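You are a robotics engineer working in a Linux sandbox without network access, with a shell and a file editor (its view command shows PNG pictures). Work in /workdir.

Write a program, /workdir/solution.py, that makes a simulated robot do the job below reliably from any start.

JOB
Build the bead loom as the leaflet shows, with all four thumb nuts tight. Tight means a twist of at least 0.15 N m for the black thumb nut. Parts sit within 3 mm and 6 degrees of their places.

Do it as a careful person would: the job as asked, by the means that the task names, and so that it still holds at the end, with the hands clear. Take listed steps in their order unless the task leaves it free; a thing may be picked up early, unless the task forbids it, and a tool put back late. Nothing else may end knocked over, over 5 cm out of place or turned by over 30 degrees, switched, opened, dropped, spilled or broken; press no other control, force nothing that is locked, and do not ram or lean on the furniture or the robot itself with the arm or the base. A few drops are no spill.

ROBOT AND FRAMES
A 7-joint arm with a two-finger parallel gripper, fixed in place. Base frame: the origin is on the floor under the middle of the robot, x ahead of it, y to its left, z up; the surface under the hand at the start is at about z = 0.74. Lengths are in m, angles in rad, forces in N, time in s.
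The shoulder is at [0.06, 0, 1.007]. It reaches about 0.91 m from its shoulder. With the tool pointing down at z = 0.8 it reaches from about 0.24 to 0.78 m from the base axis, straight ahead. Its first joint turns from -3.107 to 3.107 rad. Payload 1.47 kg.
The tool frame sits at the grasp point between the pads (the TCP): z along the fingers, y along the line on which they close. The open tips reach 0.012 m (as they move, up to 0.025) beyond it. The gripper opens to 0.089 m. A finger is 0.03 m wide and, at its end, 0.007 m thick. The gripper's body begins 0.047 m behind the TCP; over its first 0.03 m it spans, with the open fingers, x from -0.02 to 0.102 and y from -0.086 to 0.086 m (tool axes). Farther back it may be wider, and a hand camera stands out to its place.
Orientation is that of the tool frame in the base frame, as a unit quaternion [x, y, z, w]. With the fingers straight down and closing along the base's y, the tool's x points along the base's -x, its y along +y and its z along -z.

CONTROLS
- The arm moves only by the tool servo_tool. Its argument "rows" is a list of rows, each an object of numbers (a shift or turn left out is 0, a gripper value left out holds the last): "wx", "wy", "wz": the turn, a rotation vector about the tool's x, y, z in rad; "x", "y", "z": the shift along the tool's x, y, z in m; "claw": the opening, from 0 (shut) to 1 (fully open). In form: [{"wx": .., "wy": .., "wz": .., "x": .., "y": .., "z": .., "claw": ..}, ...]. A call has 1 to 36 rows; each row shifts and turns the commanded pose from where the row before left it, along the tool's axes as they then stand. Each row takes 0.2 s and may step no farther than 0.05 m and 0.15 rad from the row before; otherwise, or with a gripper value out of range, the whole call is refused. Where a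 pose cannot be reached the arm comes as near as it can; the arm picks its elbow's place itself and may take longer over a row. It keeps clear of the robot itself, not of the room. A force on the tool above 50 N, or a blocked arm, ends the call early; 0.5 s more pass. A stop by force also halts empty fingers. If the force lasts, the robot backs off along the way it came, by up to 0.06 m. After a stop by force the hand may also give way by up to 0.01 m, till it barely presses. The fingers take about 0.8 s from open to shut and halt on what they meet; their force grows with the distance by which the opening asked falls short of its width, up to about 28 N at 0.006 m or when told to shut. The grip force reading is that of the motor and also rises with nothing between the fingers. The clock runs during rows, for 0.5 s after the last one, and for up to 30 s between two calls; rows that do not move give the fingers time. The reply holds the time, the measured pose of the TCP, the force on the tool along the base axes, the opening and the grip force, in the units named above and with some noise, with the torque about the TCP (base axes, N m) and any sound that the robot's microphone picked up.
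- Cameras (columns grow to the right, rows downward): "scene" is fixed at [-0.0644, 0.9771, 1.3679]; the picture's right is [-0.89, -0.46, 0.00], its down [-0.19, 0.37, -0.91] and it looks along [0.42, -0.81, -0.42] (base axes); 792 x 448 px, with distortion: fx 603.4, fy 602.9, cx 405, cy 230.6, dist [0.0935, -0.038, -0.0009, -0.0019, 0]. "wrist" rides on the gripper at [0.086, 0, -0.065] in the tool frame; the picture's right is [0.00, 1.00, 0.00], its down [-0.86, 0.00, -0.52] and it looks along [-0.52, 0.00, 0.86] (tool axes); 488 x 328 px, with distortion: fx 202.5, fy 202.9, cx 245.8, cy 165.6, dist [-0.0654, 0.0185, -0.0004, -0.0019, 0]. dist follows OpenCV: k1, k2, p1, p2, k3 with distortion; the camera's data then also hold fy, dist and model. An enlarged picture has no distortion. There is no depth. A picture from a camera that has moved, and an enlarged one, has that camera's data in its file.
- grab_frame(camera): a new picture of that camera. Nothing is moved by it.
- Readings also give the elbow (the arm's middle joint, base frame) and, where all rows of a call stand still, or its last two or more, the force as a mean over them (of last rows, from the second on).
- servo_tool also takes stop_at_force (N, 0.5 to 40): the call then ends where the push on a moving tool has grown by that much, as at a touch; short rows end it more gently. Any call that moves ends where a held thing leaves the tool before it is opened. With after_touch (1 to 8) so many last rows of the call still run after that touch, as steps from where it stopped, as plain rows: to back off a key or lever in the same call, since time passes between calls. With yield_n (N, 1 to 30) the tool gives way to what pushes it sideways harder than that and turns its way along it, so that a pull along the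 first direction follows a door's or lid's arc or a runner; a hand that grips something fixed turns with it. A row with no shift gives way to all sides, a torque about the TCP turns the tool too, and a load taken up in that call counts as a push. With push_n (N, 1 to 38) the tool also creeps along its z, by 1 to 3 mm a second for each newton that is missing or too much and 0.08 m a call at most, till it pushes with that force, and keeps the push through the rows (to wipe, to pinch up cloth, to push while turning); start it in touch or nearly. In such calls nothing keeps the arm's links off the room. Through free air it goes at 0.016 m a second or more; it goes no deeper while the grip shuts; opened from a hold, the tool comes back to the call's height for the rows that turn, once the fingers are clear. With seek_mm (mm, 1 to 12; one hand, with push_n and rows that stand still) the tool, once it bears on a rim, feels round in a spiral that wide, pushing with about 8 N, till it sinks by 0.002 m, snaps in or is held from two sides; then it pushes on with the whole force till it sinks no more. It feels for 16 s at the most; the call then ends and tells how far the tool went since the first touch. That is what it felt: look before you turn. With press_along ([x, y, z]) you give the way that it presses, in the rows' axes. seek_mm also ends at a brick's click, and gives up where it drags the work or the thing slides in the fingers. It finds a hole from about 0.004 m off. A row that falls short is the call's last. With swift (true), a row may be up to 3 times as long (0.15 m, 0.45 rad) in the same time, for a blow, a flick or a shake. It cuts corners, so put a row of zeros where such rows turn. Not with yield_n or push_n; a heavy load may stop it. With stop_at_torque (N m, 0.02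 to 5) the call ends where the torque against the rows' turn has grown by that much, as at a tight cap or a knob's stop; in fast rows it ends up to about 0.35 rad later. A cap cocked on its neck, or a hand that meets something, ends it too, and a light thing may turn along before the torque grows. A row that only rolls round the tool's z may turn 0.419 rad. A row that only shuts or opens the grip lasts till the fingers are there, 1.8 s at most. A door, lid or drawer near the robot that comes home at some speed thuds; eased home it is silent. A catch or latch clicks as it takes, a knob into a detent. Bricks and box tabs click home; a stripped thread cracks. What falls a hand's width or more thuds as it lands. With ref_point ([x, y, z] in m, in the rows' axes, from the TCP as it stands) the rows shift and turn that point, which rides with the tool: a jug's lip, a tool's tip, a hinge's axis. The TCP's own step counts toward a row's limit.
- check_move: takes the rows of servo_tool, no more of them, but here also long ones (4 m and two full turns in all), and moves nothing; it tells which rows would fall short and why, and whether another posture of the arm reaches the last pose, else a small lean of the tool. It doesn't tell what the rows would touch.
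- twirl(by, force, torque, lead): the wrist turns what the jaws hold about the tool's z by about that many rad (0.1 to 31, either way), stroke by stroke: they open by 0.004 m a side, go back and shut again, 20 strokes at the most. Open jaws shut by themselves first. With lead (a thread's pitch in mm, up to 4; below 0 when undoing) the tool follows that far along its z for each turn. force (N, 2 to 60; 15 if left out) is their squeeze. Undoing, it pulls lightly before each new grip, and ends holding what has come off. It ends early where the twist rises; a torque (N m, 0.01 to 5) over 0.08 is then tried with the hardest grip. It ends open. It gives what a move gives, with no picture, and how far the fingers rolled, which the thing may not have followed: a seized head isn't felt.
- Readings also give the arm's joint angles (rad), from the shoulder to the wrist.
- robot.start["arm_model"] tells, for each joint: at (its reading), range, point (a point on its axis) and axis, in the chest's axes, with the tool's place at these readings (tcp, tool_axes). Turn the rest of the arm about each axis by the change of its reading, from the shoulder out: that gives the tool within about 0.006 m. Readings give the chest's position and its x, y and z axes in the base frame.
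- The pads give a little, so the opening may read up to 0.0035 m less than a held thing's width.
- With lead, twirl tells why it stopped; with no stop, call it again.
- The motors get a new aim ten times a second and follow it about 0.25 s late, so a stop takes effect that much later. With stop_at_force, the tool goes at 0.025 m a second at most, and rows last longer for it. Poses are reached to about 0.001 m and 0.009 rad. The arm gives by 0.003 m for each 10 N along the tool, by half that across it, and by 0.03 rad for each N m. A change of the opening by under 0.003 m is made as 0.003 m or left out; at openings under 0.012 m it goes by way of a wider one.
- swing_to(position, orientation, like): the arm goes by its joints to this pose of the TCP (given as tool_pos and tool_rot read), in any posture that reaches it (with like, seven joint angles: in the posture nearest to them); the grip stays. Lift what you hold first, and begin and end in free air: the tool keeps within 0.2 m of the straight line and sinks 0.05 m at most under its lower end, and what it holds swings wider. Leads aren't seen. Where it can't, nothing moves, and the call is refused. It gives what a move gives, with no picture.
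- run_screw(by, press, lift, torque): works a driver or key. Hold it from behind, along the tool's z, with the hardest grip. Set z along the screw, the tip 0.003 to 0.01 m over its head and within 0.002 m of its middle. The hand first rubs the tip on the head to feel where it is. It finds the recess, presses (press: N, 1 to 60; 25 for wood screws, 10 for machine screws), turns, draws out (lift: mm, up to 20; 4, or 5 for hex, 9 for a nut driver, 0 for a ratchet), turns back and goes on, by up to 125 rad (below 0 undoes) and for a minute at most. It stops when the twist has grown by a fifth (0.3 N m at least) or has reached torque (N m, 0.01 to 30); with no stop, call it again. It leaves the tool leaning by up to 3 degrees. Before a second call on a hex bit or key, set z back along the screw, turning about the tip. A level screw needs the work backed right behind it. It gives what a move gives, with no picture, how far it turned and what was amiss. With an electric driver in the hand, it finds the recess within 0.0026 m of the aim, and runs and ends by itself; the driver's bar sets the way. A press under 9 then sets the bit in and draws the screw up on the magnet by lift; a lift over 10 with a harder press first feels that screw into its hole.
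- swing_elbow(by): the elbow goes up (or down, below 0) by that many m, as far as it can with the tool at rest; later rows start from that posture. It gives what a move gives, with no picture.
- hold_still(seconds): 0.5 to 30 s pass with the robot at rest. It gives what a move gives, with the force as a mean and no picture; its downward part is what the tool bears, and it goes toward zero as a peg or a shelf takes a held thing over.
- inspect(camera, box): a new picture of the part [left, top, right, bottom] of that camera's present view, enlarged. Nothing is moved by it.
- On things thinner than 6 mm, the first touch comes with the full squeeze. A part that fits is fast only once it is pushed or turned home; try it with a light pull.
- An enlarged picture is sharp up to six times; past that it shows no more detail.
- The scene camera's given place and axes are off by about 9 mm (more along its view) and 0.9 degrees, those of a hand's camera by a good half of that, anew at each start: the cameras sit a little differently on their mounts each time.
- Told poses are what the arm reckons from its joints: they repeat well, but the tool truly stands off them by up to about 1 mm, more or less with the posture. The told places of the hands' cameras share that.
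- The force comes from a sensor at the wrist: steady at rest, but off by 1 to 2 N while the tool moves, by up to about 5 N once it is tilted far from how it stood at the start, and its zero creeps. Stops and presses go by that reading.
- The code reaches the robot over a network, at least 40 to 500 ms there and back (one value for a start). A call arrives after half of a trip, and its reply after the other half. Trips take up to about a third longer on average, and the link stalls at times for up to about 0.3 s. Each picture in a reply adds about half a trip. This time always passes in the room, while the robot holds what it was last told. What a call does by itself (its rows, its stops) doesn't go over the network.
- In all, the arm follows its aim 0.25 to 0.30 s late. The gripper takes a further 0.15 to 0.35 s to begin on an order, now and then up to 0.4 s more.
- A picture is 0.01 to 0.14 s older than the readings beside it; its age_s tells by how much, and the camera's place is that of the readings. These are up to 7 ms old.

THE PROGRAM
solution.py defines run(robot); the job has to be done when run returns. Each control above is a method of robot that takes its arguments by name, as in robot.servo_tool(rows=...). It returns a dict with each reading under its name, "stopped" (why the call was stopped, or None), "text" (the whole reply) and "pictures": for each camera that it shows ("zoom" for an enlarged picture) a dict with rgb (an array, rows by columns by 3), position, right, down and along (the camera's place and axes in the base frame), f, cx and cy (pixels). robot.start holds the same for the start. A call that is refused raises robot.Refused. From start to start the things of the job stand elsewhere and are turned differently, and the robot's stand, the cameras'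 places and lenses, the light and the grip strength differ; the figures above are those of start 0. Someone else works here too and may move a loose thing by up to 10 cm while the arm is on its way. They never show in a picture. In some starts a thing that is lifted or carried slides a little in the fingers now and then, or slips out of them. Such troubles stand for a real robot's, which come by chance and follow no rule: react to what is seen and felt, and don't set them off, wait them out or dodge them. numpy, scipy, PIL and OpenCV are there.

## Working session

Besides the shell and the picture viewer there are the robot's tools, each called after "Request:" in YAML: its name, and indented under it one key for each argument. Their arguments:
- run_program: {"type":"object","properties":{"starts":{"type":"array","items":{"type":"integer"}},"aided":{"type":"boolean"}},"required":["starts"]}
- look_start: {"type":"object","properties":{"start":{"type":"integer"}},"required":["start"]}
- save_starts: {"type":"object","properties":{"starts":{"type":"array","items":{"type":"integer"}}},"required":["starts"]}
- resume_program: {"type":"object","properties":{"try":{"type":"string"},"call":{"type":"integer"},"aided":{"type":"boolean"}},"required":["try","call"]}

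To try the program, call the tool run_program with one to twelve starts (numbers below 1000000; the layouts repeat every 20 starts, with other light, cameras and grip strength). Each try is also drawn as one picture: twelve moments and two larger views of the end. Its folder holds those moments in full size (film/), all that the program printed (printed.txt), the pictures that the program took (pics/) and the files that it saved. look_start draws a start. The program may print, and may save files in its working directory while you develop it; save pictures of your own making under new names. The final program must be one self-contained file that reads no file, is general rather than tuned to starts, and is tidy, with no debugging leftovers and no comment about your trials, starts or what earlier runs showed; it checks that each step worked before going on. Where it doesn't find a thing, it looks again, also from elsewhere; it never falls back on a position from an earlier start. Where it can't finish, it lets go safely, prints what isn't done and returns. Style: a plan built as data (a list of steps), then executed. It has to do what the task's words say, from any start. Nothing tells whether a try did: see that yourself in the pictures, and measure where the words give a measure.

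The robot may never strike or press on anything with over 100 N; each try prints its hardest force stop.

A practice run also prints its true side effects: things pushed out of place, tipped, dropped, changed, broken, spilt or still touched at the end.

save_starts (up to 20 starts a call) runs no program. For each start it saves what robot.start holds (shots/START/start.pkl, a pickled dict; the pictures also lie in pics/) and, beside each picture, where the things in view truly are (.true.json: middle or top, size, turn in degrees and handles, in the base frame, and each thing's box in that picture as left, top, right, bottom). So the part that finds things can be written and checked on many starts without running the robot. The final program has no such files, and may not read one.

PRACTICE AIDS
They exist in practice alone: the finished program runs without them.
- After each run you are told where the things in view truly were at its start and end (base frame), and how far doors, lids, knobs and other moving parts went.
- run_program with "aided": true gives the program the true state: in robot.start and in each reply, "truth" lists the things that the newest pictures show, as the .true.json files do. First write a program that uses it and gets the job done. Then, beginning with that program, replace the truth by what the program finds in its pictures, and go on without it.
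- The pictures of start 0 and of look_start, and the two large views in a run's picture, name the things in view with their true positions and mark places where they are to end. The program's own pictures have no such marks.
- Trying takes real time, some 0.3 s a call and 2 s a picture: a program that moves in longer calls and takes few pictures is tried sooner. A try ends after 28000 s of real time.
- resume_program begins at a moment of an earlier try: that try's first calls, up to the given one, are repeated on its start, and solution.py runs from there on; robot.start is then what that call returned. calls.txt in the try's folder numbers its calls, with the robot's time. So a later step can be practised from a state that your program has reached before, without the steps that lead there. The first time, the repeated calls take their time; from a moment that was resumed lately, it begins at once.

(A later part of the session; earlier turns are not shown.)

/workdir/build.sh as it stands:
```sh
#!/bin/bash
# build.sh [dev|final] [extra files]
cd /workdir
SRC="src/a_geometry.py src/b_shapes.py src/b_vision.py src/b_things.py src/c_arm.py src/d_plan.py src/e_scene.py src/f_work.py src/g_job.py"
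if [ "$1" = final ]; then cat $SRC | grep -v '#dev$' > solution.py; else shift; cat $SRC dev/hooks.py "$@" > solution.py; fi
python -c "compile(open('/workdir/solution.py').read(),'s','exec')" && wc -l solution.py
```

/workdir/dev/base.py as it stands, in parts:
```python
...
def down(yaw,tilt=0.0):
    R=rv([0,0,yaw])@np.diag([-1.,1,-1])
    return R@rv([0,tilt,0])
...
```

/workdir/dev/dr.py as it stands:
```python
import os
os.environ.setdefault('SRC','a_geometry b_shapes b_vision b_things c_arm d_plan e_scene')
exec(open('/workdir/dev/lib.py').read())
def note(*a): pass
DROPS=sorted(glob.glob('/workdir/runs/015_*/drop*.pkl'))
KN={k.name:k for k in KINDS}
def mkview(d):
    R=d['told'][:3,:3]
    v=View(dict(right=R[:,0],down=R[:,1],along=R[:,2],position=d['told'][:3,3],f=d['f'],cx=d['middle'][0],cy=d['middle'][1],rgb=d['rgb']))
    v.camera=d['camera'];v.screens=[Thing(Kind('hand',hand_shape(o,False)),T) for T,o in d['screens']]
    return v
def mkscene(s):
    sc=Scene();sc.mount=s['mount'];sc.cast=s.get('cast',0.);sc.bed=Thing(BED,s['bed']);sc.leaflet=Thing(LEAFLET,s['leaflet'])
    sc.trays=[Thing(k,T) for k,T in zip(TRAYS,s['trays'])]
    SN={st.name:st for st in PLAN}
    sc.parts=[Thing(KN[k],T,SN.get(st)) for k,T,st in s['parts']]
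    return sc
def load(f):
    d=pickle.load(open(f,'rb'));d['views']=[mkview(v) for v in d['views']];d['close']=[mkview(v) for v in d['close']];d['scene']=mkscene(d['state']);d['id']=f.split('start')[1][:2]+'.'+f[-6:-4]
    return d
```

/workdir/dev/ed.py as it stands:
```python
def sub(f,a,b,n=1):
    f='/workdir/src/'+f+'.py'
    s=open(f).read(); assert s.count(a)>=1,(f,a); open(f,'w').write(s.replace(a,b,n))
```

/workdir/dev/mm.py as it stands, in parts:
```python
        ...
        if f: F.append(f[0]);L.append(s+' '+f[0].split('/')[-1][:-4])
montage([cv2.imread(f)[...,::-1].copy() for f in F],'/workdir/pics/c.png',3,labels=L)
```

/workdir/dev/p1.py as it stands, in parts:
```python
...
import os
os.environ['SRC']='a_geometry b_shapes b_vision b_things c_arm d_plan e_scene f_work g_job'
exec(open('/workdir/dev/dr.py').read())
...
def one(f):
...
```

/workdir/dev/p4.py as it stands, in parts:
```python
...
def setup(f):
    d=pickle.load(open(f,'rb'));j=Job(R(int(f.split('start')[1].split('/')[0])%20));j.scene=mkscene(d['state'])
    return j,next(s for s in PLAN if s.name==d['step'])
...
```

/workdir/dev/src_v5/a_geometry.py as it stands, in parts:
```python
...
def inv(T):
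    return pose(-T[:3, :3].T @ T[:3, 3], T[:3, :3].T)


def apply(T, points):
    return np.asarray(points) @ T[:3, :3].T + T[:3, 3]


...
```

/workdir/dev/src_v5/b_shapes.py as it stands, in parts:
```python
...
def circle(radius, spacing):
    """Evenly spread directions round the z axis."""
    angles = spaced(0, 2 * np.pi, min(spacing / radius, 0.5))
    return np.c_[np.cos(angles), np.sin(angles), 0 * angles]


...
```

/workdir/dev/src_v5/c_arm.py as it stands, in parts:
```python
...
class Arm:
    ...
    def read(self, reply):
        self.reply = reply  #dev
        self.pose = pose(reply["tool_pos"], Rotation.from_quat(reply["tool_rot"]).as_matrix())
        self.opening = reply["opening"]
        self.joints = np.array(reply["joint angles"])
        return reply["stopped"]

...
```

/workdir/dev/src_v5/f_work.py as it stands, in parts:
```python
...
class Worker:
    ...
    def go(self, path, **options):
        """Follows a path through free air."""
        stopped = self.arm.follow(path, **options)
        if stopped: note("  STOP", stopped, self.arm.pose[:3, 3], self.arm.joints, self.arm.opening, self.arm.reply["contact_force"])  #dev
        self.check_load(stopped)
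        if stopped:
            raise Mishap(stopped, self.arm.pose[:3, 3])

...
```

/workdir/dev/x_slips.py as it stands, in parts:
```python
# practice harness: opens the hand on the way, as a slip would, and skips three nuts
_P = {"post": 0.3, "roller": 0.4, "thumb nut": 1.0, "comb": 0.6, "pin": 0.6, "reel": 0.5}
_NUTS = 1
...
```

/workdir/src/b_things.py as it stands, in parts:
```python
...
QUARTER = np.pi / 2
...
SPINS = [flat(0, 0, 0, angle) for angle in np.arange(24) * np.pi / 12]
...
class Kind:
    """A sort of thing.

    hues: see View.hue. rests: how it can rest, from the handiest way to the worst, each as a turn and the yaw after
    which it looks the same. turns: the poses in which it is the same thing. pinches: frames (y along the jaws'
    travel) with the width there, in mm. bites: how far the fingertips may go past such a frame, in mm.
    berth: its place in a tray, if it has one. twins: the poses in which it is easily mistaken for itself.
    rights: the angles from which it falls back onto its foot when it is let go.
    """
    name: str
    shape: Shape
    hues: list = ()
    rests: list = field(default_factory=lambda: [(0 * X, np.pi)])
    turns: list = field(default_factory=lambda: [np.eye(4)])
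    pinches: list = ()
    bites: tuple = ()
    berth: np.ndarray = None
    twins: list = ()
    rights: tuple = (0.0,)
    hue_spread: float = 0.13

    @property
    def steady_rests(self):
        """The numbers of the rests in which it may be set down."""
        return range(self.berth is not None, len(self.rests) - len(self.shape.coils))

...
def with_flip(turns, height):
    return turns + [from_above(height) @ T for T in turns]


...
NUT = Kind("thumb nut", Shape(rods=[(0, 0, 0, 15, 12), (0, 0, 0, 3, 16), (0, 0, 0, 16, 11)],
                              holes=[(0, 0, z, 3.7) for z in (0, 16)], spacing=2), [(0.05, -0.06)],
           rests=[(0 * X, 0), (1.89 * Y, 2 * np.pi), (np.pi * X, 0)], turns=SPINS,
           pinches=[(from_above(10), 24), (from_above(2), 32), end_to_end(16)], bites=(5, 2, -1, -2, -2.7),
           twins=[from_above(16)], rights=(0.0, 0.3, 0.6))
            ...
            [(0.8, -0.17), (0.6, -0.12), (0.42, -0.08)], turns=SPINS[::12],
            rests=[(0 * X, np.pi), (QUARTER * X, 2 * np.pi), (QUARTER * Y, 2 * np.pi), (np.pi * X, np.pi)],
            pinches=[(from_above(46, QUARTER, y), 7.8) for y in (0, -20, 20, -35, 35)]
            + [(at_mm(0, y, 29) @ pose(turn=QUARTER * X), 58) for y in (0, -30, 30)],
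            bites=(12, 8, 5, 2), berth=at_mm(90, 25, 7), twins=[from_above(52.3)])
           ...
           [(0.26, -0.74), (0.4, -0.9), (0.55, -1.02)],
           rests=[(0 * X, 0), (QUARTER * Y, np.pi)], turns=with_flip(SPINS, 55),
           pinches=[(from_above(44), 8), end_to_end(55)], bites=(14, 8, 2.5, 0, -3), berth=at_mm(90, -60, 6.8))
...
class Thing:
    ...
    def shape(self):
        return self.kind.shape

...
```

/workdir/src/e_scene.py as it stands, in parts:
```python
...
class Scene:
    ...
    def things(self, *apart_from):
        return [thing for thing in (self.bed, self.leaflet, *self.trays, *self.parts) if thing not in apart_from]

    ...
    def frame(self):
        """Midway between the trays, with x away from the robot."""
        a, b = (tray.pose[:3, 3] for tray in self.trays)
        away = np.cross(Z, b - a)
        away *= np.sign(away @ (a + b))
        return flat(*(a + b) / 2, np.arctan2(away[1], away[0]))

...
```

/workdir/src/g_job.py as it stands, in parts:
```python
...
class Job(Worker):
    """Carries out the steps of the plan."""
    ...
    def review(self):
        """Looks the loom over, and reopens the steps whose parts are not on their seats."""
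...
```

```bash
cd /workdir && export OMP_NUM_THREADS=1 OPENBLAS_NUM_THREADS=1 && python - <<'EOF'
exec(open('dev/ed.py').read())
sub('b_things','''    which it looks the same. turns: the poses in which it is the same thing. pinches: frames (y along the jaws'
    travel) with the width there, in mm. bites: how far the fingertips may go past such a frame, in mm.
    berth: its place in a tray, if it has one. twins: the poses in which it is easily mistaken for itself.
    rights: the angles from which it falls back onto its foot when it is let go.
''','''    which it looks the same. unsteady: the numbers of the rests in which it is never set down. turns: the poses in
    which it is the same thing. pinches: frames (y along the jaws' travel) with the width there, in mm. bites: how far
    the fingertips may go past such a frame, in mm. berth: its place in a tray, if it has one. twins: the poses in
    which it is easily mistaken for itself. rights: the angles from which it falls back onto its foot when let go.
''')
sub('b_things','''    turns: list = field(''','''    unsteady: tuple = ()
    turns: list = field(''')
sub('b_things','''        """The numbers of the rests in which it may be set down."""
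        return range(self.berth is not None, len(self.rests) - len(self.shape.coils))''','''        return [number for number in range(len(self.rests)) if number not in self.unsteady]''')
sub('b_things','''(np.pi * X, np.pi)],
''','''(np.pi * X, np.pi)],
            unsteady=(3,),
''')
sub('b_things','''(QUARTER * Y, np.pi)], turns=with_flip(SPINS, 55),''','''(QUARTER * Y, np.pi)], unsteady=(0,), turns=with_flip(SPINS, 55),''')
EOF
cat dev/p1.py; F=$(python - <<'EOF'
import glob,pickle
for f in sorted(glob.glob('/workdir/runs/017_start*/s0*.pkl')):
    d=pickle.load(open(f,'rb'))
    if d['step'].startswith('comb'): print(f)
EOF
); echo $F | wc -w; timeout 570 python dev/p4.py $F | cut -c1-250
```

```text
# planner test on the dropped poses: python dev/p1.py [kind prefixes / ids]
import os
os.environ['SRC']='a_geometry b_shapes b_vision b_things c_arm d_plan e_scene f_work g_job'
exec(open('/workdir/dev/dr.py').read())
def show(*a): pass
from multiprocessing import Pool
class R:
    class Refused(Exception): pass
    def __init__(s,k): s.start=pickle.load(open(f'/workdir/shots/{k}/start.pkl','rb'))
FOUND=pickle.load(open('/workdir/dev/dropfound.pkl','rb'))
ONLY=sys.argv[1:]
def setup(f):
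    d=pickle.load(open(f,'rb'));i=f.split('start')[1][:2]+'.'+f[-6:-4]
    if i not in FOUND: return None
    j=Job(R(int(i[:2])%20));j.scene=sc=mkscene(d['state']);step=PLAN[int(i[3:])]
    sc.parts=[p for p in sc.parts if p.step or PLAN.index(next(s for s in PLAN if s.kind is p.kind))>=PLAN.index(next(s for s in PLAN if s.kind is step.kind))]
    part=Thing(KN[d['kind']],FOUND[i]);sc.parts.append(part)
    return i,j,step,part
def one(f):
    s=setup(f)
    if not s: return
    i,j,step,part=s;sc=j.scene
    if ONLY and i not in ONLY and part.kind.name[:3] not in ONLY: return
    t=time.time();out=[]
    where='z%.0f'%((sc.on_floor(part.middle)[2]-.74)/MM)+('' if sc.rests_level(part) else ' lean')
    for n in range(6):
        m,final=j.planner.advance(part,sc.seat(step),sc)
        r=part.kind.rest_of(part.pose)
        if m is None:
            e=j.planner.tug(part,sc)
            if not e: out.append('r%d NONE'%r);break
            sh=(e[1]-e[0])[:3,3];out.append('tug %s %s'%(np.round(sc.frame()[:3,:3].T@sh/MM),np.round(j.arm.polar(e[0])[3:],1)));part.pose=shifted(part.pose,sh*(.5 if part.kind is PIN else 1));continue
        a,b=(np.degrees(np.arccos(-(T@m.grip.pose)[2,2])) for T in (m.pick.pose,m.place.pose))
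        out.append('r%d w%.0f %.1f/%.1f/%.1f %.0f>%.0f'%(r,m.grip.width/MM,m.grip.cost,m.pick.cost,m.place.cost,a,b))
        if final: break
        part.pose=m.place.pose if part.kind.rest_of(m.place.pose) or part.kind not in (NUT,REEL) else pose(m.place.pose[:3,3])@part.kind.resting(0*X)
    else: out.append('LOOP')
    print(i,part.kind.name[:5],where,' | '.join(out),'%.0fs'%(time.time()-t),flush=True)
if __name__=='__main__' and 'p1' in sys.argv[0]:
    with Pool(2) as p: p.map(one,DROPS,1)
42
78/s00635 comb 1 com r0 w8 0.8/0.1/0.0 0>0 1s
78/s00690 comb 1 com r0 w8 0.5/0.2/0.0 0>0 2s
78/s00859 comb 1 com r0 w8 0.5/0.2/0.0 0>0 0s
78/s00907 comb 2 com r1 w8 0.9/13.8/0.4 80>10 1s
78/s00972 comb 2 push [-19.   6.] [-0.3  0.   1. ] | com r2 w8 1.5/10.6/0.4 59>10 6s
78/s00779 comb 1 com r1 w8 0.5/0.0/0.1 0>0 | com r1 w8 0.4/5.8/3.8 50>40 | com r0 w8 0.5/0.0/0.0 0>0 12s
78/s01020 comb 2 push [-38.  12.] [-0.3  0.   1. ] | com r2 w8 1.0/9.6/0.0 59>0 6s
78/s01070 comb 2 push [-38.  12.] [-0.3  0.   1. ] | com r2 w8 1.0/10.3/0.0 59>0 6s
78/s01180 comb 2 com r2 w58 2.2/2.3/14.4 10>80 | com r1 w8 0.4/3.8/5.8 40>50 | com r0 w8 0.5/0.1/0.0 0>0 5s
78/s01120 comb 2 com r2 w58 1.9/1.8/1.5 2>0 | com r2 w58 2.2/2.4/14.4 10>80 | com r1 w8 0.4/3.8/5.8 40>50 | com r0 w8 0.5/0.1/0.0 0>0 9s
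78/s01332 comb 2 com r1 w8 0.9/13.8/0.4 80>10 1s
80/s01024 comb 1 com r0 w8 0.5/0.2/0.0 0>0 0s
80/s01086 comb 1 com r0 w8 0.5/0.1/0.0 0>0 1s
78/s01250 comb 2 com r1 w8 0.5/0.0/0.1 0>0 | com r1 w8 0.4/5.8/3.8 50>40 | com r0 w8 0.5/0.0/0.0 0>0 11s
80/s01189 comb 2 push [-35.  19.] [-0.   0.3  2.5] | com r2 w58 2.2/0.4/13.7 10>80 | com r1 w8 0.5/9.1/3.9 50>40 9s
80/s01137 comb 2 push [-35.  19.] [-0.3 -0.   2.1] | com r2 w58 1.5/0.0/1.3 1>0 | com r2 w58 2.2/2.2/13.7 10>80 | com r1 w8 0.5/9.1/3.9 50>40 18s
80/s01286 comb 2 push [-35.  19.] [ 0.  -0.   2.1] | push [-18.   9.] [ 0.  -0.  -0.3] | drag [-18.  -9.] [ 0.  -0.  -1.8] | push [-20.   0.] [ 0.  -0.   1.8] | push [-18.  -9.] [ 0.  -0.  -1.8] | push [-53. -28.] [ 0.  -0.  -1.8] | push [-20.   0.] 
80/s01239 comb 2 push [-35.  19.] [ 0.  -0.   2.1] | push [-18.   9.] [ 0.  -0.  -0.3] | drag [-18.  -9.] [ 0.  -0.  -1.8] | push [-20.   0.] [ 0.  -0.   1.8] | push [-18.  -9.] [ 0.  -0.  -1.8] | push [-53. -28.] [ 0.  -0.  -1.8] | push [-20.   0.] 
80/s01341 comb 2 push [-35.  19.] [ 0.  -0.   2.1] | com r2 w58 1.5/0.0/1.6 1>0 | com r2 w58 2.2/2.6/13.7 10>80 | com r1 w8 0.5/9.1/3.8 50>40 14s
80/s01398 comb 2 push [-35.  19.] [ 0.  -0.   2.1] | com r2 w58 1.5/0.0/1.5 1>0 | com r2 w58 2.2/2.5/13.7 10>80 | com r1 w8 0.5/9.1/3.8 50>40 14s
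80/s01451 comb 2 push [-35.  19.] [ 0.  -0.   2.1] | com r2 w58 2.2/0.4/13.7 10>80 | com r1 w8 0.5/9.1/3.8 50>40 9s
83/s00938 comb 1 com r0 w8 1.1/1.3/1.3 20>20 0s
83/s01298 comb 1 com r0 w8 0.8/0.1/0.0 0>0 0s
83/s01336 comb 2 com r0 w8 0.5/0.1/0.0 0>0 0s
83/s01401 comb 2 drag [18.  8.] [-0.  -0.2 -2.2] | drag [25. 31.] [-0.  -0.2 -2.6] | com r2 w58 1.7/4.7/13.9 9>80 | com r1 w8 0.4/2.2/8.0 30>60 | com r0 w8 0.5/0.1/0.0 0>0 12s
83/s01431 comb 2 drag [25. 31.] [-0.  -0.2  0.6] | com r2 w58 2.2/2.8/8.1 22>60 | com r1 w8 0.4/3.8/5.8 40>50 | com r0 w8 0.5/0.1/0.0 0>0 10s
83/s01498 comb 2 push [20. -1.] [ 0.  -0.   1.4] | com r2 w58 1.9/2.0/8.3 19>60 | com r1 w8 0.4/3.8/5.8 40>50 | com r0 w8 0.5/0.1/0.0 0>0 8s
83/s01560 comb 2 push [ 17. -10.] [-0.  -0.2  1.4] | com r2 w58 2.2/1.8/8.1 21>60 | com r1 w8 0.4/3.8/5.8 40>50 | com r0 w8 0.5/0.1/0.0 0>0 8s
83/s01619 comb 2 drag [12. 16.] [ 0.  -0.2 -2.6] | drag [ -8. -18.] [-0.  -0.2  0.2] | com r2 w58 1.9/3.1/8.3 22>60 | com r1 w8 0.4/3.8/5.8 40>50 | com r0 w8 0.5/0.1/0.0 0>0 13s
83/s01688 comb 2 push [20. -1.] [ 0.  -0.   1.4] | drag [ 10. -17.] [-0.  -0.2  1.8] | com r2 w58 2.2/2.5/8.1 22>60 | com r1 w8 0.4/3.8/5.8 40>50 | com r0 w8 0.5/0.1/0.0 0>0 14s
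83/s01748 comb 2 drag [ 4. 20.] [ 0.  -0.2  0.2] | push [18.  8.] [ 0.  -0.  -2.3] | com r2 w58 1.9/2.1/8.3 22>60 | com r1 w8 0.4/3.8/5.8 40>50 | com r0 w8 0.5/0.1/0.0 0>0 15s
89/s01195 comb 1 com r0 w8 0.9/0.5/0.4 10>10 0s
89/s01277 comb 1 com r0 w8 0.9/0.5/0.4 10>10 1s
89/s01335 comb 2 push [-29.  28.] [ 0.  -0.   1.7] | com r2 w58 1.8/4.3/14.8 27>80 | com r1 w8 0.4/3.8/5.8 40>50 | com r0 w8 0.5/0.1/0.0 0>0 6s
80/s01505 comb 2 push [-35.  19.] [-0.   0.3  2.5] | push [-18.   9.] [ 0.  -0.  -0.3] | drag [-18.  -9.] [ 0.  -0.  -1.8] | push [-20.   0.] [ 0.  -0.   1.8] | push [-18.  -9.] [ 0.  -0.  -1.8] | push [-53. -28.] [ 0.  -0.  -1.8] | push [-20.   0.] 
89/s01415 comb 2 push [-14.  14.] [ 0.  -0.  -0.3] | push [-14.  14.] [-0.   0.3 -0.3] | com r2 w58 2.2/1.8/13.8 19>80 | com r1 w8 0.4/3.8/5.8 40>50 | com r0 w8 0.5/0.1/0.0 0>0 8s
89/s01476 comb 2 drag [-6. 19.] [ 0.  -0.   0.2] | drag [-6. 19.] [ 0.  -0.   0.2] | push [  2. -20.] [ 0.  -0.  -2.1] | push [ 17. -10.] [ 0.  -0.   2.7] | push [-14.  14.] [ 0.  -0.  -0.3] | drag [12. 16.] [ 0. -0.  1.] | push [-15. -13.] [ 0. -0. 
89/s01535 comb 2 drag [-6. 19.] [ 0.  -0.   0.2] | push [ 17. -10.] [ 0.  -0.   2.7] | drag [-19.   6.] [ 0.  -0.   2.2] | drag [18.  9.] [ 0.  -0.  -1.4] | push [  2. -20.] [ 0.  -0.  -2.1] | drag [-6. 19.] [ 0.  -0.   0.2] | push [12. 16.] [ 0. -0.
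89/s01656 comb 2 com r2 w58 2.2/3.0/13.8 10>80 | com r1 w8 0.4/3.8/5.8 40>50 | com r0 w8 0.5/0.1/0.0 0>0 4s
89/s01596 comb 2 drag [-6. 19.] [ 0.  -0.   0.2] | com r2 w58 1.5/1.7/0.9 1>0 | com r2 w58 2.2/1.8/13.8 10>80 | com r1 w8 0.4/3.8/5.8 40>50 | com r0 w8 0.5/0.1/0.0 0>0 11s
89/s01689 comb 2 com r2 w58 2.2/3.1/13.8 10>80 | com r1 w8 0.4/3.8/5.8 40>50 | com r0 w8 0.5/0.1/0.0 0>0 4s
89/s01721 comb 2 com r2 w58 1.5/1.7/0.8 0>0 | com r2 w58 2.2/1.6/13.8 10>80 | com r1 w8 0.4/3.8/5.8 40>50 | com r0 w8 0.5/0.1/0.0 0>0 8s
```

```bash
cd /workdir && export OMP_NUM_THREADS=1 OPENBLAS_NUM_THREADS=1 && cat dev/x_slips.py; cat > dev/top.py <<'EOF'
# top view of saved states: python dev/top.py runs/DIR/sN.pkl ...
exec(open('/workdir/dev/p4.py').read().replace("'p4' in","'zz' in"))
def top(sc,S=900):
    im=np.full((420,760,3),235,np.uint8);F=inv(sc.frame())
    C={'bed':(90,140,200),'leaflet':(200,200,200),'comb':(30,30,220),'post':(30,60,100),'roller':(120,200,230),'thumb nut':(20,20,20),'pin':(0,190,230),'reel':(200,90,200)}
    for t in sc.things():
        P=t.skin;P=P[np.argsort(P[:,2])];Q=apply(F,P)
        for q,z in zip(Q,P[:,2]):
            c=np.array(C.get(t.kind.name,(120,190,120)))*(0.6+0.4*min(1,(z-.74)/.02))
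            cv2.circle(im,(int(380-q[1]*S),int(230-q[0]*S)),2,c.tolist(),-1)
    return im
if 'top' in sys.argv[0]:
    I=[top(setup(f)[0].scene) for f in sys.argv[1:]]
    if len(I)%2: I.append(I[0]*0)
    cv2.imwrite('/workdir/pics/c.png',np.vstack([np.hstack(I[k:k+2]) for k in range(0,len(I),2)]))
EOF
python dev/top.py runs/017_start80/s01286.pkl runs/017_start89/s01476.pkl
```

```text
# practice harness: opens the hand on the way, as a slip would, and skips three nuts
_P = {"post": 0.3, "roller": 0.4, "thumb nut": 1.0, "comb": 0.6, "pin": 0.6, "reel": 0.5}
_NUTS = 1
_go = Worker.go
def _go2(self, path, **options):
    if self.load and options.get("step") == 0.024 and getattr(self, "_slip", False):
        self._slip = False
        cut = int(np.clip(self._rng.uniform(-0.1, 0.9), 0, 1) * len(path))
        if cut: _go(self, path[:cut], **options)
        self.arm.follow(path[cut:cut + 2] + [(path[cut:cut + 2] or [self.arm.aim])[-1]] * 3, step=0.024, opening=self.width + 5 * MM)
        note("  DROP", cut, len(path))
        self.check_load("left the tool")
    return _go(self, path, **options)
Worker.go = _go2
def _build(self):
    self._rng = rng = np.random.default_rng(int(self.robot.start["pictures"]["scene"]["rgb"].sum()) % 100000)
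    self.survey()
    nuts = rng.permutation(PLAN[6:10])[:_NUTS]
    for step in PLAN:
        if step.kind is NUT and step not in nuts: continue
        self._slip = rng.random() < _P[step.kind.name]
        try: self.carry_out(step)
        except Unfinished as e:
            note("UNFINISHED", e); print("UNFINISHED", e)
            if "not found" in str(e): return
            with contextlib.suppress(Mishap): self.free_hand()
    note("== review", self.arm.reply["time_s"])
    self.review()
Job.build = _build
TRIES = 8
```

View /workdir/pics/c.png

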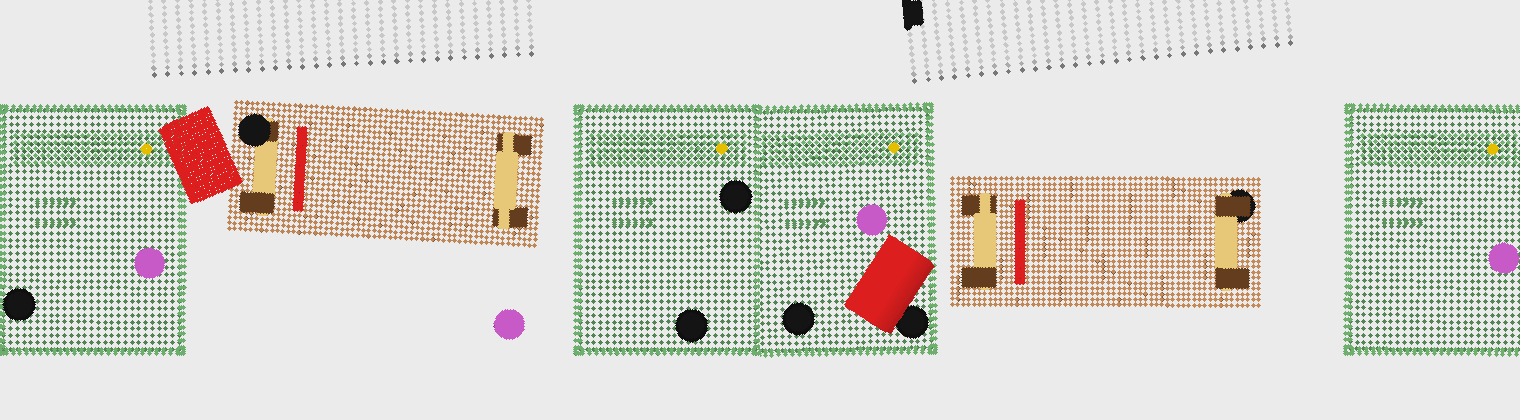

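```bash
cd /workdir && python - <<'EOF'
s=open('dev/x_slips.py').read()
s=s.replace('_P = {"post": 0.3, "roller": 0.4, "thumb nut": 1.0, "comb": 0.6, "pin": 0.6, "reel": 0.5}','_P = {"post": 0.0, "roller": 0.0, "thumb nut": 0.0, "comb": 0.8, "pin": 0.6, "reel": 0.2}').replace('_NUTS = 1','_NUTS = 4').replace('TRIES = 8','TRIES = 10').replace('if "not found" in str(e)','if "be found" in str(e)').replace("    self.review()\n","")
s+='''
def _tighten(self, step):
    self.load = None; self.tight.add(step); return True
Job.tighten = _tighten
_seated = Job.seated
Job.seated = lambda self, part, views: part.kind is NUT or _seated(self, part, views)
'''
open('dev/x_slips2.py','w').write(s)
EOF
./build.sh dev dev/x_slips2.py
```

```text
2065 solution.py
```

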